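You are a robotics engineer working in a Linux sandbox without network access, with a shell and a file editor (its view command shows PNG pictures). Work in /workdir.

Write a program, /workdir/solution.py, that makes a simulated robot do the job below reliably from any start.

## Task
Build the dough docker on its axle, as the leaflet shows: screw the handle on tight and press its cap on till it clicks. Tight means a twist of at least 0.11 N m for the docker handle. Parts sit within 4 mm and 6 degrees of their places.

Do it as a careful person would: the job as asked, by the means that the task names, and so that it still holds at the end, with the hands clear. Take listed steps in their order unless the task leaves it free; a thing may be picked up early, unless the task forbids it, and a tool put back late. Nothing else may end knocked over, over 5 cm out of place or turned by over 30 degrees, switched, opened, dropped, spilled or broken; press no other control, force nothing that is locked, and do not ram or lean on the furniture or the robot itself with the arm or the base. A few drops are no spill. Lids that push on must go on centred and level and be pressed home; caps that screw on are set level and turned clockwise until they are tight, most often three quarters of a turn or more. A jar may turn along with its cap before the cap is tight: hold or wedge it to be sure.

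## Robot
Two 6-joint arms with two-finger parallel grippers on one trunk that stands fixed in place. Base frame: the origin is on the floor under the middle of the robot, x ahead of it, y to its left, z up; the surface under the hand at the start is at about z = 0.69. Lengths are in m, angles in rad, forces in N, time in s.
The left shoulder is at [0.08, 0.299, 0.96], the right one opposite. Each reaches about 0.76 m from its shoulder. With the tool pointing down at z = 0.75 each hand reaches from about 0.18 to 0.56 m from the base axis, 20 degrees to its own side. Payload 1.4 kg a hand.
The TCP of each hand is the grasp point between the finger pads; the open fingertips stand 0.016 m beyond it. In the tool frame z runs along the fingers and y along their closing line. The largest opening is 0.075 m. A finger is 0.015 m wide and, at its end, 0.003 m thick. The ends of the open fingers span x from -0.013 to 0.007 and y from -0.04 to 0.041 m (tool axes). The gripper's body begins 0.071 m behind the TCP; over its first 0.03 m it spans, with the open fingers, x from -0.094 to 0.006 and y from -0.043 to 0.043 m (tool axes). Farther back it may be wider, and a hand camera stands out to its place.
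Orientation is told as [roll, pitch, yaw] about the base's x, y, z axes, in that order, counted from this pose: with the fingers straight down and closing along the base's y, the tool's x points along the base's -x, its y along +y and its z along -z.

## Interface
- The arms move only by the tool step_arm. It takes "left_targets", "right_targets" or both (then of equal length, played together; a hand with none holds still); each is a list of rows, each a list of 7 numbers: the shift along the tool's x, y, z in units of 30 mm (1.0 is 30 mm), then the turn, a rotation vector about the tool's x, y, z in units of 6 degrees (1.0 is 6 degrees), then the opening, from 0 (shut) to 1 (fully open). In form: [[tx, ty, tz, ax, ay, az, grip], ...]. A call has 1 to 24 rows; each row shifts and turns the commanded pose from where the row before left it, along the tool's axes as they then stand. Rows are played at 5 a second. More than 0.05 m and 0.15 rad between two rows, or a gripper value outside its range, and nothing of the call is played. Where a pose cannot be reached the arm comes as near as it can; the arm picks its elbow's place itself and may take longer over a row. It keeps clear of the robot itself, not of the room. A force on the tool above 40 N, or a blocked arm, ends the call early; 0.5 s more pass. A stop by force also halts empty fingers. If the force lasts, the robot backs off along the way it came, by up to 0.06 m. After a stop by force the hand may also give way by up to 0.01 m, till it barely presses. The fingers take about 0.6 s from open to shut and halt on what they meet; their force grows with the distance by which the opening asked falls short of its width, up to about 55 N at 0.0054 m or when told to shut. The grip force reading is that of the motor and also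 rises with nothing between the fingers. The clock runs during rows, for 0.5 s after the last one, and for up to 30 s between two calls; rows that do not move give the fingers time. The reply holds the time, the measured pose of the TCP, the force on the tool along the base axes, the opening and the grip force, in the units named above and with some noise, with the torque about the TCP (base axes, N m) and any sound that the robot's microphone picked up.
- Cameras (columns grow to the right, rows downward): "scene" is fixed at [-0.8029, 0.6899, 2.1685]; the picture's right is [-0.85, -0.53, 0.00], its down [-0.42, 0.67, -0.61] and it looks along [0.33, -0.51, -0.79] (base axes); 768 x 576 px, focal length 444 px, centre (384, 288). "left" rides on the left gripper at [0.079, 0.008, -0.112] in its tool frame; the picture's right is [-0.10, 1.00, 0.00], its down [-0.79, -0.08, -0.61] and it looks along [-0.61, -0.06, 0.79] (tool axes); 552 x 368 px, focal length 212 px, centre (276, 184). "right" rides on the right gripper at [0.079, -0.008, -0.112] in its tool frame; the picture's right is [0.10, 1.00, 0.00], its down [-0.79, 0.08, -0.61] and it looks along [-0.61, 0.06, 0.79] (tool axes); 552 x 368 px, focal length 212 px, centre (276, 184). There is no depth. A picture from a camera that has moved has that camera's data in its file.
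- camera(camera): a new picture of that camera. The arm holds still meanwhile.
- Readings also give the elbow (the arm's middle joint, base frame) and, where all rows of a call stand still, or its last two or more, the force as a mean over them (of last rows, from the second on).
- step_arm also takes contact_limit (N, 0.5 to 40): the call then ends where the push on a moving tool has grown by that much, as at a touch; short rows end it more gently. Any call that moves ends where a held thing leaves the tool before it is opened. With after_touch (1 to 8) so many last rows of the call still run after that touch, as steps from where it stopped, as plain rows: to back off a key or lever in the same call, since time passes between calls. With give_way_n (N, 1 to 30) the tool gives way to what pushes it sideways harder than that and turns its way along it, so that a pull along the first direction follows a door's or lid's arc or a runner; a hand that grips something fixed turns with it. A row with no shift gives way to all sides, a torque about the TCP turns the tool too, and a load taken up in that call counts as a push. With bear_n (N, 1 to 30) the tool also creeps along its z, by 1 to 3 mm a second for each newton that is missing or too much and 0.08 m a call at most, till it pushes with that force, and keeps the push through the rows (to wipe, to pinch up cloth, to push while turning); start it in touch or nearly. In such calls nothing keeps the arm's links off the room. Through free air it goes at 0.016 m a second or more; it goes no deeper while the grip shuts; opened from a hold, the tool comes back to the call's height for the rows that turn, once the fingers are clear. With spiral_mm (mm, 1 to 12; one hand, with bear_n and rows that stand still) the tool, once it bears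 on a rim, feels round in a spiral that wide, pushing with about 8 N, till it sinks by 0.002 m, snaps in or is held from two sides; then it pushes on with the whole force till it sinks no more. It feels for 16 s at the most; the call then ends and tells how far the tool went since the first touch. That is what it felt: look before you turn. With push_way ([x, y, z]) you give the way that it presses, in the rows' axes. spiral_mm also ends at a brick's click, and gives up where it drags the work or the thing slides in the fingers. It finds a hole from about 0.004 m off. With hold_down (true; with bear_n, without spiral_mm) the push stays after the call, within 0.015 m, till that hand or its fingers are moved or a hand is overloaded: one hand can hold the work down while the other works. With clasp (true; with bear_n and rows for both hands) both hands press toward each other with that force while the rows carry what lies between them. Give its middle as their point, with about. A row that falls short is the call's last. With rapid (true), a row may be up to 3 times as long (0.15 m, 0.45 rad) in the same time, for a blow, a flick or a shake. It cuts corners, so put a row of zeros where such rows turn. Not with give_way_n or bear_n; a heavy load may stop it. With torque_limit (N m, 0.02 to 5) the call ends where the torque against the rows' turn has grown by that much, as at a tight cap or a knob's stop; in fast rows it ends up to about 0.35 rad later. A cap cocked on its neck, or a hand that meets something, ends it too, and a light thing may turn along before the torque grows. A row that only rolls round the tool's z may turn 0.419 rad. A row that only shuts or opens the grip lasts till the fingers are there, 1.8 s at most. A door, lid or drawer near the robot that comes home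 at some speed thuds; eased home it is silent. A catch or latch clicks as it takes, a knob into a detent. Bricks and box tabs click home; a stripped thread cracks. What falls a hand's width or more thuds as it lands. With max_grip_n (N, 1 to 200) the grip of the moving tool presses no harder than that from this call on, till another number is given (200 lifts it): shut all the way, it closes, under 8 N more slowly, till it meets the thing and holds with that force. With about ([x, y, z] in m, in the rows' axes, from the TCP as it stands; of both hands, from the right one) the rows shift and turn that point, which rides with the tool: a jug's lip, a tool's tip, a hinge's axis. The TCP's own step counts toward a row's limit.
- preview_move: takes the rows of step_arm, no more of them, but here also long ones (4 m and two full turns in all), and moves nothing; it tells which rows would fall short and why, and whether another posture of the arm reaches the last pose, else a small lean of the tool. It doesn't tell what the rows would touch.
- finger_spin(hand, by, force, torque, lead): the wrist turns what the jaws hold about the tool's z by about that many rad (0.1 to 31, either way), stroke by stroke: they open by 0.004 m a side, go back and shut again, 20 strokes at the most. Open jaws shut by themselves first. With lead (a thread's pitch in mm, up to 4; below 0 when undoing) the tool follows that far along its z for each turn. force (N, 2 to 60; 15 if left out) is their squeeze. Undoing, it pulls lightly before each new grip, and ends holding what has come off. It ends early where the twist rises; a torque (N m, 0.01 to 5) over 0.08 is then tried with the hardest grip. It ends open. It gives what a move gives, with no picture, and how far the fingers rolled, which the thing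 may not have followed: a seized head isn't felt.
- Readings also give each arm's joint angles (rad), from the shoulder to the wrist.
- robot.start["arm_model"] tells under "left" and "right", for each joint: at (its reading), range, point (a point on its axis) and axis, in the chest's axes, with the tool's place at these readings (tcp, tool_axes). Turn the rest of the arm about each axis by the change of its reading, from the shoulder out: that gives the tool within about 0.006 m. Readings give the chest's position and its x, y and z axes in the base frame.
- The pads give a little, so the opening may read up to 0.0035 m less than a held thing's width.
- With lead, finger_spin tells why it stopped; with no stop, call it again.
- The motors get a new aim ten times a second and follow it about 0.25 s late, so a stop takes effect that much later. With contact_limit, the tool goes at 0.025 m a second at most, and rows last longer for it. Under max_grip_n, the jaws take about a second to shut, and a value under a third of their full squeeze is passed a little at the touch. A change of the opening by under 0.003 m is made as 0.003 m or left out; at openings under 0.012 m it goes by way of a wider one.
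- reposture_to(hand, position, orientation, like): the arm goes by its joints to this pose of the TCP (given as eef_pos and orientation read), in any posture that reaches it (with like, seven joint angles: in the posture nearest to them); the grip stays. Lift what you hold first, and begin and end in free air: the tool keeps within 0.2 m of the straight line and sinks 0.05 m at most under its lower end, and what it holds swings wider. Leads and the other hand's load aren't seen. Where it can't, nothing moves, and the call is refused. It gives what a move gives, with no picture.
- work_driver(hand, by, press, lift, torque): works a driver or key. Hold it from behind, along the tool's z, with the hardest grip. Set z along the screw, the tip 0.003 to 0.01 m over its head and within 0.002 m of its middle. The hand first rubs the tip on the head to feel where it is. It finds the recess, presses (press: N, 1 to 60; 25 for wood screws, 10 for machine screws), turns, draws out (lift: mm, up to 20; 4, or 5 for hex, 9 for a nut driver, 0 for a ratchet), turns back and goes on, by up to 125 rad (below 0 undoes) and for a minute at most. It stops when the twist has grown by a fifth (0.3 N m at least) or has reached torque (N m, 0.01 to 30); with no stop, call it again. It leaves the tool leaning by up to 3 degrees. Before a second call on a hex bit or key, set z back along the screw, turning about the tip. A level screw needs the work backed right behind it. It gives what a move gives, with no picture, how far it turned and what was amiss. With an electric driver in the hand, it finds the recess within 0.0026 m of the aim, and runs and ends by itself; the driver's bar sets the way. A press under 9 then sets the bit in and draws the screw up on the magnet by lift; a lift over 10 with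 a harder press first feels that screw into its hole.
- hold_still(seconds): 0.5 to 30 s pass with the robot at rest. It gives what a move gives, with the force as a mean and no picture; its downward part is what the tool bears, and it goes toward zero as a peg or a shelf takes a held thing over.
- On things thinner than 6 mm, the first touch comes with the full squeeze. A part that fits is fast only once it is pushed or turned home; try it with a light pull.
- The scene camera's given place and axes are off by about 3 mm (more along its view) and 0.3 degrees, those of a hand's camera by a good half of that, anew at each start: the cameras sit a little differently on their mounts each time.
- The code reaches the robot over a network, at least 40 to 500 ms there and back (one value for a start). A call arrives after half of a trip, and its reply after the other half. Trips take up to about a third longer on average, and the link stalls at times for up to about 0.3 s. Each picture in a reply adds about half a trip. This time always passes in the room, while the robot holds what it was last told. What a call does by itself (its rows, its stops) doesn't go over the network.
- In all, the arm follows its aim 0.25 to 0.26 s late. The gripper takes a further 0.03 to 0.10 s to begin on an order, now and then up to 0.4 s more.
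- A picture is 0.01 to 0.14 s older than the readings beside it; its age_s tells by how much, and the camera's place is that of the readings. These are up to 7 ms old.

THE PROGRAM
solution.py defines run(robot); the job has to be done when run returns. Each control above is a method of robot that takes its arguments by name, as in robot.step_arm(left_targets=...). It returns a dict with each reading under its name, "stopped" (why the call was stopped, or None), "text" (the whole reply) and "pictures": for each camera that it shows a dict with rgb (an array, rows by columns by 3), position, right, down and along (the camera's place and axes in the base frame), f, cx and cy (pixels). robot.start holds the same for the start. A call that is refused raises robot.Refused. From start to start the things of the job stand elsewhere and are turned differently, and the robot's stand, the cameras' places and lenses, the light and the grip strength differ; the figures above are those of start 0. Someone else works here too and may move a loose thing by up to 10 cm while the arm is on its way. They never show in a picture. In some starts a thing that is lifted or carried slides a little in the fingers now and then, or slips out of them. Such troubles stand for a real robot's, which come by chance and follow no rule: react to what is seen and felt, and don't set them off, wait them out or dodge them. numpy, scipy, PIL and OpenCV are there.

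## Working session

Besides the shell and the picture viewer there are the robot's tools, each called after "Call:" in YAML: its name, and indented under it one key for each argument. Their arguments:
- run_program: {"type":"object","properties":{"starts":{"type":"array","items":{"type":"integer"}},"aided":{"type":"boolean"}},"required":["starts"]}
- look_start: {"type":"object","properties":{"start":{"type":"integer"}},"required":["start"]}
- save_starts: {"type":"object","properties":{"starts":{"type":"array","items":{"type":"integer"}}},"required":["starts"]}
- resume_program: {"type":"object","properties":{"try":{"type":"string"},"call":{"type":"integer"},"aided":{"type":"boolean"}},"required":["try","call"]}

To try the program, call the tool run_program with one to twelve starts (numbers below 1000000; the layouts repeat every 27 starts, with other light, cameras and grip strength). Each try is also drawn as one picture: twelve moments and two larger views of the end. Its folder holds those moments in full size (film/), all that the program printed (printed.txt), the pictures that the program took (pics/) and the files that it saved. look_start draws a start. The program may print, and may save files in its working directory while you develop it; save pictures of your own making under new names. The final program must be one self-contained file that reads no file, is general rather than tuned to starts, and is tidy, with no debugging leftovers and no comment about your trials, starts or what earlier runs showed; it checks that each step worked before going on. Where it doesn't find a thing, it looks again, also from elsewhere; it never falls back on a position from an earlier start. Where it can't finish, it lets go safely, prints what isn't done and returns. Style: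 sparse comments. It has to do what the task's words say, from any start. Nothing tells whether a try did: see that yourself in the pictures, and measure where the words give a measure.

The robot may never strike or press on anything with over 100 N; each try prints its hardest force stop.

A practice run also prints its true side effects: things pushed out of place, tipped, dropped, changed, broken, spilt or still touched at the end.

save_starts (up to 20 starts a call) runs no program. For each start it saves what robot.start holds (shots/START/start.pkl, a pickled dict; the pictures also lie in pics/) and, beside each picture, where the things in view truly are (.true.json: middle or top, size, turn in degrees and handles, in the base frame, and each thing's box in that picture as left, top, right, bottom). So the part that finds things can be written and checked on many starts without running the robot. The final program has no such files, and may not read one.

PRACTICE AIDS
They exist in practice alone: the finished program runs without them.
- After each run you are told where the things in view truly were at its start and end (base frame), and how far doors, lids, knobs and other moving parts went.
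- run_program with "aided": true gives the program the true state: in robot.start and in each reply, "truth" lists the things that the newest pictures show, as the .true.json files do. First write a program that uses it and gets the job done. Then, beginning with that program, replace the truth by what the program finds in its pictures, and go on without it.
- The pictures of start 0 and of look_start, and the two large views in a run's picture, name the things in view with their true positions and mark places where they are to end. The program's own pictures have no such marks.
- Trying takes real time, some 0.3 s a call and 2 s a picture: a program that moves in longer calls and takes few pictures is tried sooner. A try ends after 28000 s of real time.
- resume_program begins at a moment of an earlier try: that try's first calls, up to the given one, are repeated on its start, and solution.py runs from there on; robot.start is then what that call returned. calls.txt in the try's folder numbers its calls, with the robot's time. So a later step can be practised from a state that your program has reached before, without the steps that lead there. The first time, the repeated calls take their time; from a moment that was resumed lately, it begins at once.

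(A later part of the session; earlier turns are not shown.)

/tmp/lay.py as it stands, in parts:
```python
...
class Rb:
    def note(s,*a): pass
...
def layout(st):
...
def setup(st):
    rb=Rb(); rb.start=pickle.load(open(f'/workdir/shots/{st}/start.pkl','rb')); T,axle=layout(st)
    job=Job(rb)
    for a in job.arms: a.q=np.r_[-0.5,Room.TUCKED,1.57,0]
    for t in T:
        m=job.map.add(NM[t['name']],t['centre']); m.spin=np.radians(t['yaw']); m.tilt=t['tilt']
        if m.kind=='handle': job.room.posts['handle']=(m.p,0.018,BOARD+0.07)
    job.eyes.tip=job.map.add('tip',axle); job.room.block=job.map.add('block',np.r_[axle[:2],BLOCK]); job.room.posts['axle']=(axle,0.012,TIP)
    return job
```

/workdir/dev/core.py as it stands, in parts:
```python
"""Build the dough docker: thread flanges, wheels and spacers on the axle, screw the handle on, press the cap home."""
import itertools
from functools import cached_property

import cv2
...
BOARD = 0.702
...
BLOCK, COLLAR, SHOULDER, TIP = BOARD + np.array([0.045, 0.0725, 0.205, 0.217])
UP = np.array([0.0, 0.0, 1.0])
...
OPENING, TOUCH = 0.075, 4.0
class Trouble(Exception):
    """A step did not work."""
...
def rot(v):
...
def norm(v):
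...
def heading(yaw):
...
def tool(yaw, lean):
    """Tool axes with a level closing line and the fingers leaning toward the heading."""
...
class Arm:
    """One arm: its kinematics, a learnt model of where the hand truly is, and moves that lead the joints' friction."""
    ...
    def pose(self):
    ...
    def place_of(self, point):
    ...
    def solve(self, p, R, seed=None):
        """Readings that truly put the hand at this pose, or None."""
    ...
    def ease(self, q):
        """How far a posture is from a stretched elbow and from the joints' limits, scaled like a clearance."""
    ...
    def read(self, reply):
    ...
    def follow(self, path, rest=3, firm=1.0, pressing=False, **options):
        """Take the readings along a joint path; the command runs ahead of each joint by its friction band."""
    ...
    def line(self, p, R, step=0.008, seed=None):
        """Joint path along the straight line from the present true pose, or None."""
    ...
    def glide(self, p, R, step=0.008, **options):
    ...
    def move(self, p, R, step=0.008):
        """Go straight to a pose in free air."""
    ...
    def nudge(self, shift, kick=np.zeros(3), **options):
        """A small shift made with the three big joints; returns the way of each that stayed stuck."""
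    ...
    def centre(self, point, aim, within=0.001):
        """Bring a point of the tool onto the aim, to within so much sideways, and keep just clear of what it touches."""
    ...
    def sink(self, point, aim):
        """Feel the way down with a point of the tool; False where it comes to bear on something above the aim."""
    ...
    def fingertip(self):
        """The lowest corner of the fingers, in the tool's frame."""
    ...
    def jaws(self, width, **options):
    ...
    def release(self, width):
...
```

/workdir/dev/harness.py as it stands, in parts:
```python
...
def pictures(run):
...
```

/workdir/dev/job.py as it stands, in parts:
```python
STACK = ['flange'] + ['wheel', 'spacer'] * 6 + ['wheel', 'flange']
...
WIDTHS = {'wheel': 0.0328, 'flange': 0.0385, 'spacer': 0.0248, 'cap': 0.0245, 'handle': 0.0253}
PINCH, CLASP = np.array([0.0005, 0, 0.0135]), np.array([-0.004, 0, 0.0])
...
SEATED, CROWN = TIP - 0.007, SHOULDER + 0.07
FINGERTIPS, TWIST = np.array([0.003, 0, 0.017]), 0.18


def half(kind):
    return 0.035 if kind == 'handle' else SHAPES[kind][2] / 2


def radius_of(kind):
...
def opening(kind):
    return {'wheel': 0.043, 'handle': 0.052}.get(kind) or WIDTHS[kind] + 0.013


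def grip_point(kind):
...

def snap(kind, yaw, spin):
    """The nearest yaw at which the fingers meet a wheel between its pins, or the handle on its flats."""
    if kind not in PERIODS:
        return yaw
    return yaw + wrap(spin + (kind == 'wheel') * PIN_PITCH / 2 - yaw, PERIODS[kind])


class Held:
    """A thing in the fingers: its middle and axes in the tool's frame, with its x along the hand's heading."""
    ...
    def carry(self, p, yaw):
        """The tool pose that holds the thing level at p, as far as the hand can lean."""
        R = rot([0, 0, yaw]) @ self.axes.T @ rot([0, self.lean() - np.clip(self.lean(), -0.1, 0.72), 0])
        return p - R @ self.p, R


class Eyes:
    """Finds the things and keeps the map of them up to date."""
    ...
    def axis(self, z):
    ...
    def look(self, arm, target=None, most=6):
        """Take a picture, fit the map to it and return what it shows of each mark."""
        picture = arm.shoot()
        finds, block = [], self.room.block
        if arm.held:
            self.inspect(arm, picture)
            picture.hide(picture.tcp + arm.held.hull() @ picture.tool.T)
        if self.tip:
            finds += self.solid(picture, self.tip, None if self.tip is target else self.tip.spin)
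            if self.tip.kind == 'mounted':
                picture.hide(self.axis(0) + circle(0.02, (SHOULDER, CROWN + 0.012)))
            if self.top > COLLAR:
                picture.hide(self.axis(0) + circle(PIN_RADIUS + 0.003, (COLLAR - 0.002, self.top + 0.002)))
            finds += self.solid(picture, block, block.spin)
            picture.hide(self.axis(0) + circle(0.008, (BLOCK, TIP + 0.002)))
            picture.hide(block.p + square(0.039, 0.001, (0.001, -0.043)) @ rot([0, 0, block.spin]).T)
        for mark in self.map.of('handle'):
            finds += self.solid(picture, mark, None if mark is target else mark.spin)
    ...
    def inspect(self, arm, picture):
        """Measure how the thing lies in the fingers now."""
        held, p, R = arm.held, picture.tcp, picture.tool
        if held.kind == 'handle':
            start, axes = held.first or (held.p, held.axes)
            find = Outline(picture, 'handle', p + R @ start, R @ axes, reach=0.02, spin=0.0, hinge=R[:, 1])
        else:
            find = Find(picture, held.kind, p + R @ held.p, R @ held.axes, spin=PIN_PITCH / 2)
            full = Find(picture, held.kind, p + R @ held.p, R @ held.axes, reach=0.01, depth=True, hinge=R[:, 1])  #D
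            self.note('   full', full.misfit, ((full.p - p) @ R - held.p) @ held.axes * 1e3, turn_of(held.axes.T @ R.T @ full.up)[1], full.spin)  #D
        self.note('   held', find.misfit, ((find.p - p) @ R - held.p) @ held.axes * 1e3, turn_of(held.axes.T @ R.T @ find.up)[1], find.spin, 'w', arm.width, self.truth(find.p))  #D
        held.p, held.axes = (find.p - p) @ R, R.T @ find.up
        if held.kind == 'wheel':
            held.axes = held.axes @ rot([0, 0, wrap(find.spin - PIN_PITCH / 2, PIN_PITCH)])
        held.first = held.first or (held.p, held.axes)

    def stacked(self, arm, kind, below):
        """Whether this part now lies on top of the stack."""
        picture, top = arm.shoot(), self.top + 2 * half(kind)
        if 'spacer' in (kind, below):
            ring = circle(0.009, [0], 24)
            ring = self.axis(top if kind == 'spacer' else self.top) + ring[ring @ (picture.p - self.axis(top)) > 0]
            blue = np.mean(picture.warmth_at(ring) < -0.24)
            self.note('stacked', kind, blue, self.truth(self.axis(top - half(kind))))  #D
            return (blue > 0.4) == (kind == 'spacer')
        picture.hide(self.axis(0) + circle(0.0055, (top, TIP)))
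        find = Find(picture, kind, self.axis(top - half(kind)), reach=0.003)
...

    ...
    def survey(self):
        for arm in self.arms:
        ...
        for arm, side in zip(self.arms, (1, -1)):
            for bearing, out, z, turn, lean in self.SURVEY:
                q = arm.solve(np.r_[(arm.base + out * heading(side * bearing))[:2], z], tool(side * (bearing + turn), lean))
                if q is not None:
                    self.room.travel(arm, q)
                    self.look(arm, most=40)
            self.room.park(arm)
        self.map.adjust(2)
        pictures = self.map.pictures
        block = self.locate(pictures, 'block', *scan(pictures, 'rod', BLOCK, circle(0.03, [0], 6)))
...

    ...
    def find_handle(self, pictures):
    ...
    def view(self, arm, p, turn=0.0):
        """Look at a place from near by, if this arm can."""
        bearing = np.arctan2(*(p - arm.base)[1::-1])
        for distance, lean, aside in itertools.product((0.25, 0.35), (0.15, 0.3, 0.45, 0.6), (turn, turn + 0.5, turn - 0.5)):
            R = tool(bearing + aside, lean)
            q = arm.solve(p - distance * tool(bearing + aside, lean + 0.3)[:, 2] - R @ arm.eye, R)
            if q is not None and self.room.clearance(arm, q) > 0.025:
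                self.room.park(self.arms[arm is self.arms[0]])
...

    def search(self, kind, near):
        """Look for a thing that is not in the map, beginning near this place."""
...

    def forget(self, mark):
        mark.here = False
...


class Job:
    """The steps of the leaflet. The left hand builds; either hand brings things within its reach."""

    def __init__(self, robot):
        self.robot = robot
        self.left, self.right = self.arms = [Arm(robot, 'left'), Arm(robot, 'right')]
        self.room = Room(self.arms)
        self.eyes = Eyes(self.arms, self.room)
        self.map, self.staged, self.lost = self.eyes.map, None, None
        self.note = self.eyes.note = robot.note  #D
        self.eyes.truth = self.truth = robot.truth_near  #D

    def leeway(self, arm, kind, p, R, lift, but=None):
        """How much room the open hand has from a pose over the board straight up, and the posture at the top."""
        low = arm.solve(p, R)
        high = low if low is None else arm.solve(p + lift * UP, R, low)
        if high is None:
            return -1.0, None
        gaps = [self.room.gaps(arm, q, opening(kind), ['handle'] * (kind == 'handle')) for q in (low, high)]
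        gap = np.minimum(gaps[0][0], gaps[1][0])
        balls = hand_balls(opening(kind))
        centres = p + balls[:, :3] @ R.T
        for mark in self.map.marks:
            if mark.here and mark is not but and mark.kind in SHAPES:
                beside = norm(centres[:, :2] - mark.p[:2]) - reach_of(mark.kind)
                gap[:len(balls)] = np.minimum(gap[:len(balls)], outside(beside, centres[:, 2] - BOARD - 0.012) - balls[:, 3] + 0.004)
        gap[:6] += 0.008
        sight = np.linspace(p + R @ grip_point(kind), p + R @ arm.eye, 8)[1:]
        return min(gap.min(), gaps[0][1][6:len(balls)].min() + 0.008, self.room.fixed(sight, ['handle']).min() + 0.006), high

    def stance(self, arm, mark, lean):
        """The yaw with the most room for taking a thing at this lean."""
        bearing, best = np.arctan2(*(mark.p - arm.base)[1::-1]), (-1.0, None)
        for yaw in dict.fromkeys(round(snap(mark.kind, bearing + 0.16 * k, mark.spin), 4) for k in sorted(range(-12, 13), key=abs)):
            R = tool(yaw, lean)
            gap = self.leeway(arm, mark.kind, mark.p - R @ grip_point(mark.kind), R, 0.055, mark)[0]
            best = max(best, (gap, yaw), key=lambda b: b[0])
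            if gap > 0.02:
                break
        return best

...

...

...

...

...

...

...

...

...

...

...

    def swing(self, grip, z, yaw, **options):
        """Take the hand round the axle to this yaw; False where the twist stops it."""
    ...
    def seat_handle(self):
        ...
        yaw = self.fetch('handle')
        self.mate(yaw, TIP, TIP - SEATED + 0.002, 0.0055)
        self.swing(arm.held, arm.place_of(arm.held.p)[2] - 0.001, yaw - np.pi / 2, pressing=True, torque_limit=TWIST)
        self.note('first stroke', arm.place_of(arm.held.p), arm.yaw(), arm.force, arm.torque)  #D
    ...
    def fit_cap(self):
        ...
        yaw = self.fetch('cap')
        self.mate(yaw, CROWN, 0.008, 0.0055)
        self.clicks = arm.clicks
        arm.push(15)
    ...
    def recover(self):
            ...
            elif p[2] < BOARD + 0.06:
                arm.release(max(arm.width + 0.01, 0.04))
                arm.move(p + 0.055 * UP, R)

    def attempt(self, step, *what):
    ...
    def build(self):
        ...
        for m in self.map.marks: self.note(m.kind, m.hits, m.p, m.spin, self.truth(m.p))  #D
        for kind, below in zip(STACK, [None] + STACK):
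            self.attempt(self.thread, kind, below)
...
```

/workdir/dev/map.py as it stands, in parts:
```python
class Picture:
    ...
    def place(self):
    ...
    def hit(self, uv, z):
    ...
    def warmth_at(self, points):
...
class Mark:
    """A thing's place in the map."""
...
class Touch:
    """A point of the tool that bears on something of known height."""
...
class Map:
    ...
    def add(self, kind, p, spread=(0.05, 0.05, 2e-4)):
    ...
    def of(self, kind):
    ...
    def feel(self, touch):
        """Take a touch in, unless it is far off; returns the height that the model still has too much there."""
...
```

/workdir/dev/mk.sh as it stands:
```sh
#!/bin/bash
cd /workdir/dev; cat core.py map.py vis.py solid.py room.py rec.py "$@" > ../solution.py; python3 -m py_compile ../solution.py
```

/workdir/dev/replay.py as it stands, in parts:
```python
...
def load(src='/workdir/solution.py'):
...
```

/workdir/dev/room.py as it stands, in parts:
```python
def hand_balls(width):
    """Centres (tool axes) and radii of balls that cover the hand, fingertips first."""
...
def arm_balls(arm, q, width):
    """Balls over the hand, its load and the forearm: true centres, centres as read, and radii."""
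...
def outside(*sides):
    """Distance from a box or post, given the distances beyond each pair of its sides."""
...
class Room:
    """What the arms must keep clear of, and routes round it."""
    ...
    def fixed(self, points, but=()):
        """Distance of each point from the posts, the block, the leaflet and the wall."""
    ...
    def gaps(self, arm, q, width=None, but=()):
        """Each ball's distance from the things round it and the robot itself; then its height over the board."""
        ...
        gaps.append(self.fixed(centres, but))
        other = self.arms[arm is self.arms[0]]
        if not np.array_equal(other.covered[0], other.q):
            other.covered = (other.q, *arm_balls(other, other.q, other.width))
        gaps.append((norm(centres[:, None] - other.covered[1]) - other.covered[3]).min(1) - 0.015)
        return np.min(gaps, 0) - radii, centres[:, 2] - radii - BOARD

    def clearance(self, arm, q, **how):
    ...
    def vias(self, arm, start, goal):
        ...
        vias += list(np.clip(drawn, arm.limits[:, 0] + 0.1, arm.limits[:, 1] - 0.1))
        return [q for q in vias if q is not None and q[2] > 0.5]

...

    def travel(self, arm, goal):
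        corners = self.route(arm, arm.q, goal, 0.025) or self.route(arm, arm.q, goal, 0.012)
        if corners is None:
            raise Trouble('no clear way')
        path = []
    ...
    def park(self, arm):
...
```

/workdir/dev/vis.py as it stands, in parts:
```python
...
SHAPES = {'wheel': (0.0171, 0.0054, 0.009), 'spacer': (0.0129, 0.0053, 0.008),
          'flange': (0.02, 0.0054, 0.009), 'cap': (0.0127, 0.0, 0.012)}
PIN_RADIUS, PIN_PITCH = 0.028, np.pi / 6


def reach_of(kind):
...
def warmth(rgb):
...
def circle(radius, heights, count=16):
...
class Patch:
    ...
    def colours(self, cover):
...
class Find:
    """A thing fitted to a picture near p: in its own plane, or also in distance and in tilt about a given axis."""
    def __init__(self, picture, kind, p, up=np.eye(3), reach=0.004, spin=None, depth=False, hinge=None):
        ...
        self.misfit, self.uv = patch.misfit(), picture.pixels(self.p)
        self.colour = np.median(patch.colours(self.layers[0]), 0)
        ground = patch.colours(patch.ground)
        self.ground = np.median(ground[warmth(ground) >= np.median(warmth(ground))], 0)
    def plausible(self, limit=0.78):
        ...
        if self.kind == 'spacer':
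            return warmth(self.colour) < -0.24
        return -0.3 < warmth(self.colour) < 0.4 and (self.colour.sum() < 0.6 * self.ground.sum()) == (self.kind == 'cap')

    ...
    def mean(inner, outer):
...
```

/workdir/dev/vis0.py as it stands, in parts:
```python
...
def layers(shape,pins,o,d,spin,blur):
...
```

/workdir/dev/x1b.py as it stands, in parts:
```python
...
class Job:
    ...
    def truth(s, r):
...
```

```bash
cd /workdir/dev; python3 - <<'E'
s=open('room.py').read()
s=s.replace('''        other = self.arms[arm is self.arms[0]]
        if not np.array_equal(other.covered[0], other.q):
            other.covered = (other.q, *arm_balls(other, other.q, other.width))
        gaps.append((norm(centres[:, None] - other.covered[1]) - other.covered[3]).min(1) - 0.015)
''','''        if 'arm' not in but:
            other = self.arms[arm is self.arms[0]]
            if not np.array_equal(other.covered[0], other.q):
                other.covered = (other.q, *arm_balls(other, other.q, other.width))
            gaps.append((norm(centres[:, None] - other.covered[1]) - other.covered[3]).min(1) - 0.015)
''')
s=s.replace('''    def travel(self, arm, goal):
''','''    def travel(self, arm, goal):
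        if goal is None:
            raise Trouble('a place is out of reach')
''')
s=s.replace("return [q for q in vias if q is not None and q[2] > 0.5]","return [q for q in vias if q is not None and q[2] > 0.65]")
open('room.py','w').write(s)

s=open('job.py').read()
a=s.index('    def search(self, kind, near):'); b=s.index('    def forget(self, mark):')
s=s[:a]+'''    def search(self, kind, count, near):
        """Look round, beginning near this place, until the map holds so many of a kind; False if it never does."""
        block = self.room.block
        places = [np.r_[block.p[:2], BOARD] + rot([0, 0, block.spin]) @ [x, y, 0] for x in (-0.1, 0.13) for y in (-0.36, -0.14, 0.14, 0.36)]
        for p, turn in itertools.product([np.r_[near[:2], BOARD]] + sorted(places, key=lambda p: norm(p - near)), (0.4, -0.4)):
            if len(self.map.of(kind)) >= count:
                break
            self.note('search', kind, p)  #D
            if any(self.view(arm, p, turn) for arm in sorted(self.arms, key=lambda a: norm(p - a.base))) and kind == 'handle':
                self.find_handle(self.map.pictures[-3:])
        return len(self.map.of(kind)) >= count

'''+s[b:]
s=s.replace('''                self.room.travel(arm, q)
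                return self.look(arm, most=40)
        return None
''','''                self.room.travel(arm, q)
                self.look(arm, most=40)
                return True
        return False
''')
a=s.index('class Job:'); b=s.index('    def swing(self')
s=s[:a]+'''class Job:
    """The steps of the leaflet. The left hand builds; either hand brings things within its reach."""

    def __init__(self, robot):
        self.left, self.right = self.arms = [Arm(robot, 'left'), Arm(robot, 'right')]
        self.room = Room(self.arms)
        self.eyes = Eyes(self.arms, self.room)
        self.map, self.staged, self.lost = self.eyes.map, None, None
        self.due = Counter(['handle', 'cap'] + STACK)
        self.note = self.eyes.note = robot.note  #D
        self.eyes.truth = self.truth = robot.truth_near  #D

    def trace(self, arm, what):  #D
        self.note(what, ' '.join(arm.trace)); arm.trace = []  #D
  #D
    def leeway(self, arm, mark, R):
        """How much room the open hand has round a thing on the board, and straight up from there."""
        kind, p = mark.kind, mark.p - R @ grip_point(mark.kind)
        low = arm.solve(p, R)
        high = None if low is None else arm.solve(p + LIFT, R, low)
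        if high is None:
            return -1.0
        but = ['arm', 'handle'] if kind == 'handle' else ['arm']
        (gap, heights), (upper, _) = [self.room.gaps(arm, q, opening(kind), but) for q in (low, high)]
        balls = hand_balls(opening(kind))
        gap, centres = np.minimum(gap, upper), p + balls[:, :3] @ R.T
        for other in self.map.marks:
            if other.here and other is not mark and other.kind in SHAPES:
                beside = norm(centres[:, :2] - other.p[:2]) - reach_of(other.kind)
                gap[:len(balls)] = np.minimum(gap[:len(balls)], outside(beside, centres[:, 2] - BOARD - 0.012) - balls[:, 3] + 0.004)
        gap[:6] += 0.008
        sight = self.room.fixed(np.linspace(mark.p, p + R @ arm.eye, 8)[1:], ['handle'])
        return min(gap.min(), heights[6:len(balls)].min() + 0.008, sight.min() + 0.006, arm.ease(low), arm.ease(high))

    def stance(self, arm, mark, lean):
        """The most room for taking a thing at this lean, and the yaw that gives it."""
        best, ahead = (-1.0, None), bearing(arm, mark.p)
        if norm((mark.p - arm.base)[:2]) < 0.55 + 0.15 * lean:
            for yaw in dict.fromkeys(round(snap(mark.kind, ahead + 0.16 * k, mark.spin), 4) for k in sorted(range(-12, 13), key=abs)):
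                best = max(best, (self.leeway(arm, mark, tool(yaw, lean)), yaw), key=lambda b: b[0])
                if best[0] > 0.02:
                    break
        return best

    def plan(self, mark):
        """The room there is for taking a thing, and with which arm, yaw and lean."""
        left, right, lean = self.left, self.right, self.lean_for(mark.kind)
        options = [(left, lean), (left, lean + 0.1), (right, 0.35), (left, 0.3), (right, 0.5), (left, 0.6), (right, 0.2),
                   (right, 0.6), (left, 0.7), (left, 0.15), (right, 0.7), (left, 0.0), (right, 0.05)]
        best = (-1.0,)
        for arm, lean in options:
            gap, yaw = self.stance(arm, mark, lean)
            best = max(best, (gap, arm, yaw, lean), key=lambda b: b[0])
            if gap > ROOMY:
                break
        self.note('plan', mark.kind, mark.p, best[0], best[1:] and (best[1].side, *map(float, best[2:])))  #D
        return best

    def over_axle(self, held):
        """A yaw at which the left hand can do its work on the axle with this grip, or None."""
        arm, eyes = self.left, self.eyes
        if not 0.2 < held.lean() < 0.72:
            return None
        ahead = bearing(arm, eyes.tip.p)
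        if held.kind == 'handle':
            yaws, turns, heights = ahead + np.pi / 4 + np.array([0, -0.15, 0.15, -0.3]), (0.15, -0.8, -1.75), (TIP + 0.06, TIP + 0.02)
        else:
            yaws = [snap('wheel', ahead - 0.25, self.room.block.spin) + k * PIN_PITCH for k in (0, 1, -1)]
            turns, heights = (0,), (TIP + 0.1, TIP + 0.05) if held.kind == 'cap' else (TIP + 0.035, TIP - 0.065)
        for yaw in yaws:
            postures = (arm.solve(*held.carry(eyes.axis(z), yaw + turn)) for z in heights for turn in turns)
            if all(arm.ease(q) > 0.012 and self.room.gaps(arm, q, 0.06, ['arm', 'axle', 'stack'])[0].min() > 0.012 for q in postures):
                return yaw
        return None

    def lean_for(self, kind):
        for lean in (0.38, 0.45, 0.52, 0.59):
            if self.over_axle(Held(kind, grip_point(kind), tool(0, lean - 0.04).T)) is not None:
                return lean
        return 0.65

    def sight(self, arm, mark, touch=None):
        """Where the thing lies as seen from the hand."""
        find = self.eyes.look(arm, mark).get(mark)
        if not find:
            self.eyes.forget(mark)
            self.lost = mark.p
            raise Trouble(f'the {mark.kind} is not where it was')
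        if touch: self.note('touch', touch.excess()[0] * 1e3)  #D
        excess = self.map.feel(touch) if touch else 0.0
        if touch: self.note('  left', excess * 1e3)  #D
        return self.map.pictures[-1].hit(find.uv, mark.p[2] + excess)

    def straddle(self, arm, mark, yaw, lean):
        """Bring the open fingers down round a thing: a touch tells the height, a look the place."""
        kind, point, wheel = mark.kind, grip_point(mark.kind), mark.kind == 'wheel'
        p, clear = self.sight(arm, mark), {'wheel': 0.009, 'handle': 0.0}.get(kind, 0.005) * UP
        R = tool(snap(kind, yaw, mark.spin), lean)
        for height in (0.02, 0.003) + 0.006 * wheel * np.ones(2):
            arm.glide(p - R @ point + clear + height * UP, R, step=0.004 + height / 5)
            self.note('down', (arm.place_of(point) - p) * 1e3, arm.force)  #D
            arm.centre(point, p + clear + height * UP, 0.002)
        if kind == 'handle':
            p = self.sight(arm, mark)
            arm.centre(point, p)
            return p
        landed = not arm.sink(point, p - 0.008 * UP)
        self.trace(arm, 'land')  #D
        touch = landed and Touch(arm, arm.fingertip(), BOARD + 2 * half(kind) * wheel)
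        if wheel:
            arm.nudge(0.003 * UP)
            arm.jaws(opening(kind))
            landed = False
        p = self.sight(arm, mark, touch)
        for _ in range(3):
            self.note('landed', landed, (arm.place_of(point) - p) * 1e3, arm.force, self.truth(p))  #D
            if landed and norm((arm.place_of(point) - p)[:2]) < 0.0018:
                break
            arm.centre(point, p + clear)
            landed = not arm.sink(point, p - 0.006 * UP)
            self.trace(arm, 'land')  #D
        return p

    def pick(self, mark, arm, yaw, lean):
        kind, R = mark.kind, tool(yaw, lean)
        self.room.park(self.arms[arm is self.left])
        mark.failures += 1
        arm.grip = (0.018 if kind == 'wheel' else opening(kind)) / OPENING
        self.room.travel(arm, arm.solve(mark.p - R @ grip_point(kind) + LIFT, R))
        p = self.straddle(arm, mark, yaw, lean)
        arm.jaws(0, max_grip_n=35)
        self.note('shut', arm.width, (arm.place_of(grip_point(kind)) - p) * 1e3, arm.force)  #D
        if abs(arm.width - WIDTHS[kind]) > 0.002:
            raise Trouble(f'the {kind} was not gripped well')
        self.eyes.forget(mark)
        at, R = arm.pose()
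        arm.held = Held(kind, (p - at) @ R * [1, 0, 1], R.T @ rot([0, 0, arm.yaw()]))
        self.rise(arm)
        self.eyes.look(arm)

    def rise(self, arm, lift=LIFT):
        """Take the hand straight up, or else up and back toward its shoulder."""
        p, R = arm.pose()
        goals = [p + lift - back * heading(bearing(arm, p)) for back in (0, 0.004, 0.01, 0.02)]
        arm.move(next((goal for goal in goals if arm.line(goal, R)), goals[0]), R)

    def free_spot(self, arm):
        """A mark on the board where this hand can set its load down and the left can take it well; and the yaw for that."""
        held, block = arm.held, self.room.block
        grid = np.mgrid[-0.15:0.151:0.02, -0.38:0.381:0.02, 0:1].reshape(3, -1).T @ rot([0, 0, block.spin]).T
        spots = grid + np.r_[block.p[:2], BOARD + half(held.kind)]
        for mark in self.map.marks:
            if mark.here and mark is not self.eyes.tip:
                spots = spots[norm((spots - mark.p)[:, :2]) > radius_of(held.kind) + (0.08 if mark is block else radius_of(mark.kind) + 0.022)]
        cost = 0.3 * norm(spots - arm.pose()[0]) + sum(np.abs(norm((spots - a.base)[:, :2]) - 0.42) for a in (arm, self.left))
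        if self.staged:
            cost -= norm(spots - self.staged.p) < 0.012
        best, lean = (TIGHT, None), self.lean_for(held.kind)
        for p in spots[np.argsort(cost)][:120]:
            mark = Mark(held.kind, p, (0.004, 0.004, 2e-4))
            mark.spin = snap(held.kind, 0, 0) + bearing(self.left, p)
            gap, yaw = self.stance(arm, mark, np.clip(held.lean(), *LEANS))
            if gap > best[0]:
                best = max(best, (min(gap, self.stance(self.left, mark, lean)[0]), (mark, yaw)), key=lambda b: b[0])
            if best[0] > 0.02:
                break
        if not best[1]:
            raise Trouble('no free place to set a thing down')
        self.note('put', best[1][0].p, best[1][1], best[0])  #D
        return best[1]

    def put(self, arm):
        held = arm.held
        mark, yaw = self.free_spot(arm)
        self.room.park(self.arms[arm is self.left])
        self.room.travel(arm, arm.solve(*held.carry(mark.p + LIFT, yaw)))
        self.eyes.look(arm)
        arm.glide(*held.carry(mark.p + 0.01 * UP, yaw), step=0.006)
        arm.sink(held.p, mark.p - 0.01 * UP)
        self.trace(arm, 'set')  #D
        self.staged = self.map.add(held.kind, np.r_[arm.place_of(held.p)[:2], mark.p[2]], mark.spread)
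        self.staged.spin = mark.spin
        arm.release(opening(held.kind))
        self.rise(arm)
        if held.kind == 'handle':
            self.room.posts['handle'] = (self.staged.p, 0.018, BOARD + 0.07)
        self.sight(arm, self.staged)

    def choose(self, kind):
        """The thing of this kind to take next, with its plan."""
        if self.lost is not None or not self.map.of(kind):
            self.eyes.search(kind, self.due[kind], self.eyes.tip.p if self.lost is None else self.lost)
            self.lost = None
        if not self.map.of(kind):
            raise Trouble(f'no {kind} was found')
        best = (-1.0,)
        for mark in sorted(self.map.of(kind), key=lambda m: (m.failures, m is not self.staged, norm(m.p - self.eyes.tip.p))):
            gap, *plan = self.plan(mark)
            best = max(best, (gap, mark, *plan), key=lambda b: b[0])
            if gap > ROOMY:
                break
        if best[0] < TIGHT:
            raise Trouble(f'a {kind} cannot be reached')
        return best[1:]

    def fetch(self, kind):
        """Get a thing of this kind into the left hand; returns the yaw for the work on the axle."""
        for _ in range(3):
            mark, arm, yaw, lean = self.choose(kind)
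            self.pick(mark, arm, yaw, lean)
            yaw = self.over_axle(arm.held) if arm is self.left else None
            if yaw is not None:
                return yaw
            self.put(arm)
        raise Trouble(f'the {kind} could not be brought to the axle')

    def hover(self, yaw, top, aside):
        """Hold the thing over the axle, so far ahead and to the left of it, with its underside just over this height."""
        arm, eyes, held = self.left, self.eyes, self.left.held
        low, shift = top + half(held.kind) + 0.006, rot([0, 0, yaw]) @ np.r_[aside, 0]
        if norm(arm.place_of(held.p) - eyes.axis(low)) > 0.04:
            self.room.travel(arm, arm.solve(*held.carry(eyes.axis(low + 0.025), yaw)))
        else:
            self.rise(arm, 0.008 * UP)
            arm.move(*held.carry(eyes.axis(low + 0.025), yaw))
        eyes.look(arm)
        arm.move(*held.carry(eyes.axis(low) + shift, yaw), step=0.005)
        eyes.look(arm)
        miss = arm.centre(held.p, eyes.axis(low) + shift)
        self.note('hover', miss * 1e3, aside, eyes.tip.p)  #D
        return eyes.axis(top + half(held.kind)) + shift

    def gauge(self, yaw, top):
        """Rest the held thing's rim on top of the axle; returns the height that the model gives for its underside there."""
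        arm, held = self.left, self.left.held
        if arm.sink(held.p, self.hover(yaw, top, (0, RIMS[held.kind])) - 0.009 * UP):
            raise Trouble('the top of the axle was not felt')
        self.trace(arm, 'gauge')  #D
        touch = Touch(arm, held.p - half(held.kind) * held.axes[:, 2], top)
        self.note('gauged', touch.excess()[0] * 1e3)  #D
        if held.kind == 'flange':
            self.map.feel(touch)
        return top + touch.excess()[0]

    def mate(self, yaw, top, depth):
        """Slip the held thing over the top of the axle, at least this deep."""
        arm = self.left
        for aside in ((0, 0), (0.0025, 0), (-0.0025, 0), (0, 0.002), (0, -0.002), (0.005, 0), (-0.005, 0)):
            aim = self.hover(yaw, top, aside) - depth * UP
            free = arm.sink(arm.held.p, aim)
            self.trace(arm, 'mate')  #D
            if free:
                return aim
        raise Trouble(f'the {arm.held.kind} does not go on')

    def back_off(self, width):
        """Let go and draw the hand back from the axle."""
        arm = self.left
        arm.release(width)
        p, R = arm.pose()
        if norm((p - self.eyes.tip.p)[:2]) < 0.035:
            arm.move(p - 0.05 * heading(arm.yaw()) + 0.015 * UP, R)

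    def slide_on(self, yaw):
        """Put the held part over the tip and take it down as far as the hand can follow."""
        arm, held, eyes = self.left, self.left.held, self.eyes
        if eyes.top == COLLAR:
            self.gauge(yaw, TIP)
        aim = np.r_[self.mate(yaw, TIP, 0.01)[:2], max(eyes.top + half(held.kind) + 0.006, TIP - 0.062)]
        R = arm.pose()[1]
        arm.glide(aim - R @ held.p, R, step=0.004, pressing=True)
        self.note('lower', aim[2], (arm.place_of(held.p) - aim) * 1e3, arm.force)  #D
        self.back_off(opening(held.kind))

    def thread(self, kind, below):
        arm, eyes = self.left, self.eyes
        yaw, sure = self.fetch(kind), True
        try:
            self.slide_on(yaw)
        except Dropped as trouble:
            if norm((trouble.place - eyes.tip.p)[:2]) > 0.04:
                raise
            self.note('DROPPED', trouble, arm.place_of(PINCH))  #D
            self.back_off(opening(kind))
            R, sure = tool(yaw, self.lean_for(kind)), False
            self.room.travel(arm, arm.solve(eyes.axis(max(eyes.top + 0.025, TIP - 0.045)) - 0.05 * heading(yaw) - R @ PINCH, R))
        seen, known = eyes.stacked(arm, kind, below), len(self.map.of(kind))
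        if not (sure and seen) and (eyes.search(kind, max(known + 1, self.due[kind]), eyes.tip.p) or not (sure or seen)):
            raise Trouble(f'the {kind} is not on the axle')
        self.due[kind] -= 1
        eyes.top += 2 * half(kind)
        self.room.posts['stack'] = (eyes.tip.p, PIN_RADIUS, eyes.top)

'''+s[b:]
s=s.replace('''        self.mate(yaw, TIP, TIP - SEATED + 0.002, 0.0055)
''','''        aim = self.mate(yaw, self.gauge(yaw, TIP), 0.004)
        arm.sink(arm.held.p, aim - 0.008 * UP)
        self.trace(arm, 'seat')  #D
''')
s=s.replace('''        self.mate(yaw, CROWN, 0.008, 0.0055)
''','''        self.mate(yaw, self.gauge(yaw, CROWN), 0.003)
''')
s=s.replace('''            if arm.held:
                if close and p[2] < TIP + 0.05:
                    arm.move(np.r_[p[:2], TIP + 0.06], R)
                self.put(arm)
''','''            if arm.held:
                clear = self.room.posts['axle'][2] + half(arm.held.kind) + 0.025 if close else BOARD + half(arm.held.kind) + 0.04
                if p[2] < clear:
                    self.rise(arm, (clear + 0.013 - p[2]) * UP)
                self.put(arm)
''')
s=s.replace('''                arm.release(max(arm.width + 0.01, 0.04))
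                arm.move(p + 0.055 * UP, R)
''','''                arm.release(arm.width + 0.008 if arm.grip < 0.01 and arm.width > 0.01 else max(arm.width, 0.015))
                self.rise(arm)
''')
s=s.replace('''        for kind, below in zip(STACK''','''        for kind, count in self.due.items():
            self.eyes.search(kind, count, self.eyes.tip.p)
        for kind, below in zip(STACK''')
s=s.replace('''FINGERTIPS, TWIST = np.array([0.003, 0, 0.017]), 0.18
''','''FINGERTIPS, TWIST = np.array([0.003, 0, 0.017]), 0.18
# How far off the axis a thing rests on its rim.
RIMS = {'flange': 0.011, 'handle': 0.0075, 'cap': 0.0045}
LIFT, LEANS = 0.055 * UP, (-0.1, 0.72)
ROOMY, TIGHT = 0.016, 0.007
''')
s=s.replace("np.clip(self.lean(), -0.1, 0.72)","np.clip(self.lean(), *LEANS)")
s=s.replace("{'wheel': 0.043, 'handle': 0.052}","{'wheel': 0.0405, 'handle': 0.052}")
s=s.replace('''def snap(kind''','''def bearing(arm, p):
    return np.arctan2(*(p - arm.base)[1::-1])


def snap(kind''')
s=s.replace('''            for bearing, out, z, turn, lean in self.SURVEY:
                q = arm.solve(np.r_[(arm.base + out * heading(side * bearing))[:2], z], tool(side * (bearing + turn), lean))
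''','''            for way, out, z, turn, lean in self.SURVEY:
                q = arm.solve(np.r_[(arm.base + out * heading(side * way))[:2], z], tool(side * (way + turn), lean))
''')
s=s.replace('''        bearing = np.arctan2(*(p - arm.base)[1::-1])
        for distance''','''        for distance''')
s=s.replace('''            R = tool(bearing + aside, lean)
            q = arm.solve(p - distance * tool(bearing + aside, lean + 0.3)[:, 2] - R @ arm.eye, R)
            if q is not None and self.room.clearance(arm, q) > 0.025:''','''            yaw = bearing(arm, p) + aside
            R = tool(yaw, lean)
            q = arm.solve(p - distance * tool(yaw, lean + 0.3)[:, 2] - R @ arm.eye, R)
            if arm.ease(q) > ROOMY and self.room.clearance(arm, q, but=['arm']) > 0.025:''')
s=s.replace("            full = Find(picture, held.kind, p + R @ held.p, R @ held.axes, reach=0.01, depth=True, hinge=R[:, 1])  #D\n","")
import re
s=re.sub(r"            self.note\('   full'.*\n","",s)
open('job.py','w').write(s)
s=open('core.py').read()
s=s.replace("import itertools\n","import itertools\nfrom collections import Counter\n")
open('core.py','w').write(s)
E
./mk.sh job.py; cat > /tmp/t11.py <<'E'
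from lay import *
for st in map(int,sys.argv[1:]) if len(sys.argv)>1 else range(27):
    job=setup(st); tip=job.eyes.tip.p; t0=time.time(); o=''; bad=''
    for kind in STACK+['handle','cap']:
        try: mark,arm,yaw,lean=job.choose(kind)
        except Trouble as t:
            for m in job.map.of(kind): bad+='\n     %s %s rel %s gap %.1f tilt %s'%(kind,m.p[:2],(m.p-tip)[:2],job.plan(m)[0]*1e3,m.tilt)
            job.eyes.forget(job.map.of(kind)[0]); o+=' !'; continue
        gap=job.leeway(arm,mark,tool(yaw,lean)); job.eyes.forget(mark)
        held=Held(kind,grip_point(kind),tool(0,lean).T); o+=' %s%s%d'%(kind[0],arm.side[0].upper(),round(lean*10))+('(%.0f)'%(gap*1e3))*int(gap<ROOMY)
        if arm is job.right or job.over_axle(held) is None:
            arm.held=held
            try:
                m,y=job.free_spot(arm); job.staged=m; o+='>'; g=job.stance(job.left,m,job.lean_for(kind))[0]
                if g<0.02: o+='(%.0f)'%(g*1e3)
            except Trouble: o+='>NONE'
            arm.held=None
        if kind in SHAPES and kind!='cap':
            job.eyes.top+=2*half(kind); job.room.posts['stack']=(tip,PIN_RADIUS,job.eyes.top)
    print(st,tip[:2],o,'| lean',job.lean_for('wheel'),job.lean_for('handle'),job.lean_for('cap'),job.staged.p[:2],'%.0fs'%(time.time()-t0),bad,flush=True)
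E
cd /tmp; ls c1.pkl c2.pkl; cat t10a.log t10b.log; OMP_NUM_THREADS=1 timeout 550 python3 t11.py 0 1 4 6
```

```text
c1.pklls: cannot access 'c2.pkl': No such file or directory
Traceback (most recent call last):
  File "/workdir/solution.py", line 215, in send
    self.read(self.robot.step_arm(**{self.side + '_targets': rows[first:first + 24]}, **options))
              ^^^^^^^^^^^^^^^^^^^
AttributeError: 'Rb' object has no attribute 'step_arm'

During handling of the above exception, another exception occurred:

Traceback (most recent call last):
  File "/tmp/t11.py", line 5, in <module>
    try: mark,arm,yaw,lean=job.choose(kind)
                           ~~~~~~~~~~^^^^^^
  File "/workdir/solution.py", line 1490, in choose
    self.eyes.search(kind, self.due[kind], self.eyes.tip.p if self.lost is None else self.lost)
    ~~~~~~~~~~~~~~~~^^^^^^^^^^^^^^^^^^^^^^^^^^^^^^^^^^^^^^^^^^^^^^^^^^^^^^^^^^^^^^^^^^^^^^^^^^^
  File "/workdir/solution.py", line 1290, in search
    if any(self.view(arm, p, turn) for arm in sorted(self.arms, key=lambda a: norm(p - a.base))) and kind == 'handle':
       ~~~^^^^^^^^^^^^^^^^^^^^^^^^^^^^^^^^^^^^^^^^^^^^^^^^^^^^^^^^^^^^^^^^^^^^^^^^^^^^^^^^^^^^^^
  File "/workdir/solution.py", line 1290, in <genexpr>
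    if any(self.view(arm, p, turn) for arm in sorted(self.arms, key=lambda a: norm(p - a.base))) and kind == 'handle':
           ~~~~~~~~~^^^^^^^^^^^^^^
  File "/workdir/solution.py", line 1277, in view
    self.room.travel(arm, q)
    ~~~~~~~~~~~~~~~~^^^^^^^^
  File "/workdir/solution.py", line 1028, in travel
    if not arm.follow(path):
           ~~~~~~~~~~^^^^^^
  File "/workdir/solution.py", line 241, in follow
    if not self.send(rows, **options):
           ~~~~~~~~~^^^^^^^^^^^^^^^^^
  File "/workdir/solution.py", line 216, in send
    except self.robot.Refused as refusal:
           ^^^^^^^^^^^^^^^^^^
AttributeError: 'Rb' object has no attribute 'Refused'
```

```bash
cd /tmp; python3 - <<'E'
from lay import *
from collections import Counter
for st in (0,1,5): print(Counter(t['name'] for t in layout(st)[0]))
import pickle
O=pickle.load(open('c1.pkl','rb'))
if os.path.exists('c2.pkl'): O+=pickle.load(open('c2.pkl','rb'))
for k in SHAPES:
  for real in (True,False):
    R=[o for o in O if o['k']==k and o['real']==real and (o['err']<0.004 or not real)]
    if not R: continue
    pc=lambda x:np.percentile(x,[0,2,10,50,90,98,100]).round(2)
    print(k,real,len(R),'ok',np.mean([o['ok'] for o in R]).round(2),'mis',pc([o['mis'] for o in R]))
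    print('      top',pc([warmth(o['top']) for o in R]),'side',pc([warmth(o['side']) for o in R]),'gr-top',pc([warmth(o['ground'])-warmth(o['top']) for o in R]))
    print('      gr-side',pc([warmth(o['ground'])-warmth(o['side']) for o in R]),'light',pc([o['top'].sum()/o['ground'].sum() for o in R]))
for o in O:
    if o['real'] and o['d']<0.2 and not (o['ok'] and o['err']<0.003): print(o['run'],o['i'],o['k'],'d %.2f el %.2f mis %.2f err %.1f'%(o['d'],o['el'],o['mis'],o['err']*1e3),o['top'],o['side'],o['ground'],o['ok'])
E
```

```text
Counter({'pin wheel': 7, 'spacer ring': 6, 'end flange': 2, 'docker handle': 1})
Counter({'pin wheel': 7, 'spacer ring': 6, 'end flange': 2, 'docker handle': 1})
Counter({'pin wheel': 7, 'spacer ring': 6, 'end flange': 2, 'docker handle': 1})
wheel True 55 ok 1.0 mis [0.39 0.42 0.49 0.59 0.72 0.75 0.76]
      top [-0.05 -0.05 -0.05 -0.04  0.1   0.12  0.12] side [-0.05 -0.04 -0.02  0.01  0.2   0.27  0.28] gr-top [0.35 0.42 0.47 0.54 0.56 0.59 0.59]
      gr-side [0.24 0.29 0.31 0.49 0.53 0.55 0.56] light [0.94 1.24 1.72 1.82 1.95 2.07 2.27]
wheel False 17 ok 0.0 mis [0.74 0.78 0.88 0.97 1.17 1.28 1.29]
      top [-0.06 -0.05 -0.03  0.47  0.62  0.68  0.69] side [-0.05 -0.04 -0.03  0.45  0.6   0.67  0.69] gr-top [-0.01 -0.    0.01  0.04  0.53  0.55  0.56]
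      gr-side [-0.01 -0.01 -0.01  0.05  0.2   0.48  0.53] light [0.4  0.49 0.8  1.06 1.22 1.46 1.56]
spacer True 84 ok 0.98 mis [0.33 0.37 0.44 0.56 0.67 0.73 0.73]
      top [-1.13 -1.08 -1.05 -0.8  -0.48 -0.28 -0.18] side [-0.94 -0.9  -0.86 -0.72 -0.35 -0.19  0.42] gr-top [0.69 0.78 1.01 1.37 1.59 1.67 1.71]
      gr-side [0.02 0.68 0.97 1.29 1.38 1.42 1.42] light [0.66 0.73 0.8  0.88 0.98 1.05 1.09]
spacer False 12 ok 0.0 mis [0.73 0.73 0.74 0.81 0.9  0.91 0.91]
      top [0.44 0.44 0.44 0.51 0.69 0.72 0.73] side [0.42 0.43 0.44 0.5  0.71 0.74 0.75] gr-top [-0.03 -0.03 -0.02  0.05  0.1   0.16  0.17]
      gr-side [-0.05 -0.04  0.01  0.06  0.1   0.17  0.19] light [0.9  0.92 0.98 1.08 1.47 1.52 1.52]
flange True 28 ok 1.0 mis [0.35 0.36 0.38 0.5  0.61 0.63 0.63]
      top [-0.06 -0.06 -0.06 -0.03  0.1   0.11  0.12] side [0.37 0.37 0.38 0.43 0.6  0.67 0.67] gr-top [0.35 0.35 0.53 0.58 0.61 0.61 0.61]
      gr-side [-0.06 -0.05 -0.03  0.11  0.15  0.16  0.16] light [1.5  1.51 1.52 1.71 1.95 2.52 2.57]
flange False 15 ok 0.0 mis [0.72 0.72 0.73 0.84 0.91 0.93 0.93]
      top [0.45 0.45 0.45 0.53 0.71 0.72 0.73] side [0.43 0.44 0.48 0.53 0.72 0.72 0.72] gr-top [-0.02 -0.01 -0.01  0.04  0.11  0.14  0.15]
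      gr-side [-0.03 -0.03 -0.02  0.02  0.1   0.14  0.16] light [0.92 0.92 0.92 1.09 1.46 1.47 1.47]
cap True 4 ok 1.0 mis [0.6  0.61 0.65 0.78 0.83 0.84 0.84]
      top [0.05 0.05 0.05 0.05 0.06 0.07 0.07] side [0.29 0.29 0.29 0.32 0.39 0.4  0.41] gr-top [0.59 0.59 0.6  0.61 0.63 0.64 0.64]
      gr-side [0.25 0.26 0.28 0.35 0.39 0.39 0.39] light [0.39 0.39 0.4  0.43 0.44 0.44 0.45]
cap False 22 ok 0.0 mis [0.65 0.7  0.77 0.85 0.93 0.95 0.96]
      top [-0.01  0.17  0.44  0.47  0.66  0.69  0.7 ] side [-0.01  0.17  0.44  0.5   0.65  0.69  0.71] gr-top [-0.05 -0.05 -0.02  0.04  0.1   0.11  0.13]
      gr-side [-0.03 -0.03 -0.02  0.04  0.09  0.13  0.15] light [0.87 0.89 0.98 1.06 1.27 1.76 1.84]
016_start3 164 wheel d 0.19 el 0.75 mis 0.48 err 3.9 [206. 215. 216.] [130.  134.5 133. ] [134. 112.  79.] True
016_start4 116 spacer d 0.15 el 0.34 mis 0.61 err 1.3 [73. 78. 89.] [26. 34. 54.] [105.  84.  56.] False
016_start4 126 spacer d 0.17 el 0.55 mis 0.67 err 18.2 [87. 67. 40.] [94. 72. 41.] [84. 62. 34.] False
```

```bash
cd /workdir/dev; python3 - <<'E'
s=open('vis.py').read()
s=s.replace('''        self.colour = np.median(patch.colours(self.layers[0]), 0)
''','''        self.colour, self.side = [np.median(patch.colours(cover), 0) for cover in self.layers[:2]]
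''')
s=s.replace("            return warmth(self.colour) < -0.24\n","            return min(warmth(self.colour), warmth(self.side)) < BLUE\n")
s=s.replace("PIN_RADIUS, PIN_PITCH = 0.028, np.pi / 6\n","PIN_RADIUS, PIN_PITCH, BLUE = 0.028, np.pi / 6, -0.24\n")
open('vis.py','w').write(s)
s=open('job.py').read()
s=s.replace('''            ring = circle(0.009, [0], 24)
            ring = self.axis(top if kind == 'spacer' else self.top) + ring[ring @ (picture.p - self.axis(top)) > 0]
            blue = np.mean(picture.warmth_at(ring) < -0.24)
''','''            rings = [ring[ring @ (picture.p - self.axis(top)) > 0] for ring in (circle(0.009, [0], 24), circle(0.0125, [0], 24) - 0.003 * UP)]
            blue = max(np.mean(picture.warmth_at(self.axis(top if kind == 'spacer' else self.top) + ring) < BLUE) for ring in rings[:1 + (kind == 'spacer')])
''')
open('job.py','w').write(s)
E
./mk.sh job.py; cd /tmp; sed -i "s/^    job.eyes.tip=job.map.add/    m=job.map.add('cap',np.r_[axle[:2]+[-0.032,-0.141],0.708]); m.tilt=0\n    job.eyes.tip=job.map.add/" lay.py; (OMP_NUM_THREADS=1 python3 t11.py $(seq 0 2 26) > p0.log 2>&1 &); OMP_NUM_THREADS=1 timeout 570 python3 t11.py $(seq 1 2 25) > p1.log 2>&1; cat p0.log p1.log
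```

```text
0 [0.409 0.14 ]  fL4 wL4 sL4 wL4 sL4 wL4 sL4 wL4 sL4 wL4 sL4 wL4 sR4> wL4 fL4 hR4> cL4 | lean 0.38 0.38 0.38 [ 0.319 -0.02 ] 0s 
2 [0.459 0.04 ]  fL4 wL4 sL5 wL4 sR4> wL4 sR4> wL4 sR4> wL4 sR4> wL4 sR4> wL4 fL4 hR4> cL4 | lean 0.38 0.45 0.45 [0.349 0.   ] 1s 
4 [ 0.459 -0.01 ]  fL4 wL4 sL6 wL4 sR4> wL4 sR4> wL4 sR4> wL4 sR4> wL4 sR4> wL4 fL4 hR4> cL6 | lean 0.45 0.59 0.59 [0.349 0.01 ] 1s 
6 [0.509 0.14 ]  fL4 wL4 sL4 wL4 sL6 wL4 sL5 wL4 sR6> wL4 sR4> wL7 sR7(15)> wL4 fL4 hR4> cL4 | lean 0.38 0.45 0.45 [ 0.359 -0.   ] 1s 
8 [0.359 0.14 ]  fL4 wL5 sL4 wL4 sL4 wL4 sL4 wL4 sL4 wL4 sL4 wL4 sL5 wL4 fL4 hR4> cL4 | lean 0.38 0.38 0.38 [ 0.389 -0.04 ] 1s 
10 [ 0.459 -0.01 ]  fL4 wL4 sR5> wL4 sR4> wL4 sR4> wL4 sR4> wL4 sR4> wL4 sR4> wL6 fL4 hR4> cL6 | lean 0.45 0.59 0.59 [0.349 0.01 ] 1s 
Traceback (most recent call last):
  File "/tmp/t11.py", line 20, in <module>
    print(st,tip[:2],o,'| lean',job.lean_for('wheel'),job.lean_for('handle'),job.lean_for('cap'),job.staged.p[:2],'%.0fs'%(time.time()-t0),bad,flush=True)
                                                                                                 ^^^^^^^^^^^^
AttributeError: 'NoneType' object has no attribute 'p'
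1 [0.459 0.04 ]  fL4 wL4 sR4> wL4 sR4> wL4 sR4> wL4 sR4> wL4 sR4> wL4 sR4> wL5 fL4 hR4> cL4 | lean 0.38 0.45 0.45 [0.349 0.   ] 1s 
3 [0.459 0.14 ]  fL4 wL4 sL5 wL4 sL5 wL4 sL4 wL4 sR4> wL4 sR4> wL4 sR4> wL4 fL4 hR4> cL4 | lean 0.38 0.38 0.38 [ 0.349 -0.   ] 1s 
5 [0.409 0.14 ]  fL4 wL4 sL4 wL4 sL4 wL4 sL4 wL4 sL4 wL4 sL4 wL4 sR4> wL4 fL4 hR4> cL4 | lean 0.38 0.38 0.38 [ 0.319 -0.02 ] 0s 
7 [0.459 0.04 ]  fL4 wL4 sR4> wL4 sR4> wL4 sR4> wL4 sR4> wL4 sR4> wL4 sR4> wL4 fL4 hR4> cL4 | lean 0.38 0.45 0.45 [0.349 0.   ] 1s 
9 [0.409 0.14 ]  fL4 wL4 sL3 wL4 sL4 wL4 sL4 wL4 sL4 wL4 sL4 wL4 sR4> wL4 fL4 hR4> cL4 | lean 0.38 0.38 0.38 [ 0.319 -0.02 ] 1s 
11 [0.409 0.14 ]  fL4 wL5 sL4 wL4 sL4 wL4 sL4 wL4 sL4 wL4 sL4 wL4 sR4> wL4 fL4 hR4> cL4 | lean 0.38 0.38 0.38 [ 0.319 -0.02 ] 0s 
13 [0.509 0.09 ]  fL4 wL4 sL5 wL4 sR6> wL4 sR4> wL4 sR5> wL4 sR4> wL4 sR7> wL5 fL4 hR4> cL5 | lean 0.38 0.52 0.52 [ 0.359 -0.01 ] 1s 
15 [0.459 0.09 ]  fL4 wL4 sR5> wL4 sR5> wL4 sL5 wL4 sR4> wL4 sR4> wL5 sR4> wL4 fL4 hR4> cL4 | lean 0.38 0.38 0.38 [ 0.349 -0.01 ] 1s 
17 [0.459 0.09 ]  fL4 wL4 sR5> wL4 sL5 wL4 sR4> wL4 sR4> wL4 sR4> wL4 ! wL4 fL4 hR4> cL4 | lean 0.38 0.38 0.38 [ 0.349 -0.01 ] 6s 
     spacer [0.53  0.088] rel [ 0.071 -0.002] gap 0.5 tilt 0
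19 [0.359 0.14 ]  fL4 wL4 sL4 wL4 sL4 wL4 sL4 wL4 sL4 wL4 sL4 wL4 sL5 wL4 fL4 hR4> cL4 | lean 0.38 0.38 0.38 [ 0.389 -0.04 ] 0s 
21 [ 0.459 -0.01 ]  fL4 wL6 sL4 wL4 sR4> wL4 sR4> wL4 sR4> wL4 sR4> wL6 sR4> wL4 fL4 hR4> cL6 | lean 0.45 0.59 0.59 [0.349 0.01 ] 1s 
23 [0.459 0.14 ]  fL4 wL4 sL4 wL4 sL5 wL4 sL4 wL4 sR4> wL4 sR4> wL5 sR4> wL4 fL4 hR4> cL4 | lean 0.38 0.38 0.38 [ 0.349 -0.   ] 1s 
25 [0.409 0.14 ]  fL4 wL4 sL5 wL4 sL4 wL4 sL4 wL4 sL4 wL4 sL4 wL4 sR4> wL4 fL4 hR4> cL4 | lean 0.38 0.38 0.38 [ 0.319 -0.02 ] 1s 
```

```bash
cd /tmp; sed -i 's/job.staged.p\[:2\]/job.staged and job.staged.p[:2]/' t11.py; OMP_NUM_THREADS=1 python3 t11.py $(seq 12 2 26)
```

```text
12 [0.359 0.19 ]  fL4 wL4 sL4 wL4 sL4 wL4 sL4 wL4 sL4 wL4 sL4 wL4 sL4 ! fL4 hL5 cL4 | lean 0.38 0.38 0.38 None 1s 
     wheel [0.2   0.344] rel [-0.159  0.154] gap -4.4 tilt 0
14 [0.459 0.04 ]  fL4 wL4 sL4 wL4 sR4> wL4 sR4> wL4 sR4> wL4 sR4> wL4 sR4> wL4 fL4 hR4> cL4 | lean 0.38 0.45 0.45 [0.349 0.   ] 1s 
16 [0.459 0.09 ]  fL4 wL4 sR5> wL4 sR5> wL4 sL5 wL4 sR4> wL4 sR4> wL4 sR4> wL6 fL4 hR4> cL4 | lean 0.38 0.38 0.38 [ 0.349 -0.01 ] 1s 
18 [0.409 0.14 ]  fL4 wL4 sL5 wL4 sL4 wL4 sL4 wL4 sL4 wL4 sL4 wL4 sR4> wL4 fL4 hR4> cL4 | lean 0.38 0.38 0.38 [ 0.319 -0.02 ] 0s 
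20 [0.409 0.14 ]  fL4 wL4 sL4 wL4 sL4 wL4 sL4 wL4 sL4 wL4 sL4 wL4 sR4> wL4 fL4 hR4> cL4 | lean 0.38 0.38 0.38 [ 0.319 -0.02 ] 0s 
22 [0.459 0.04 ]  fL4 wL4 sR4> wL4 sR4> wL4 sR4> wL4 sR4> wL4 sR4> wL4 sR4> wL4 fL4 hR4> cL4 | lean 0.38 0.45 0.45 [0.349 0.   ] 1s 
24 [0.409 0.14 ]  fL4 wL4 sL4 wL4 sL4 wL4 sL4 wL4 sL4 wL4 sL4 wL4 sR4> wL4 fL4 hR4> cL4 | lean 0.38 0.38 0.38 [ 0.319 -0.02 ] 0s 
26 [0.459 0.14 ]  fL4 wL4 sL5 wL4 sL4 wL4 sR4> wL4 sR4> wL4 sR4> wL6 ! wL4 fL4 hR4> cL4 | lean 0.38 0.38 0.38 [ 0.349 -0.   ] 6s 
     spacer [0.512 0.128] rel [ 0.053 -0.012] gap -8.2 tilt 0
```

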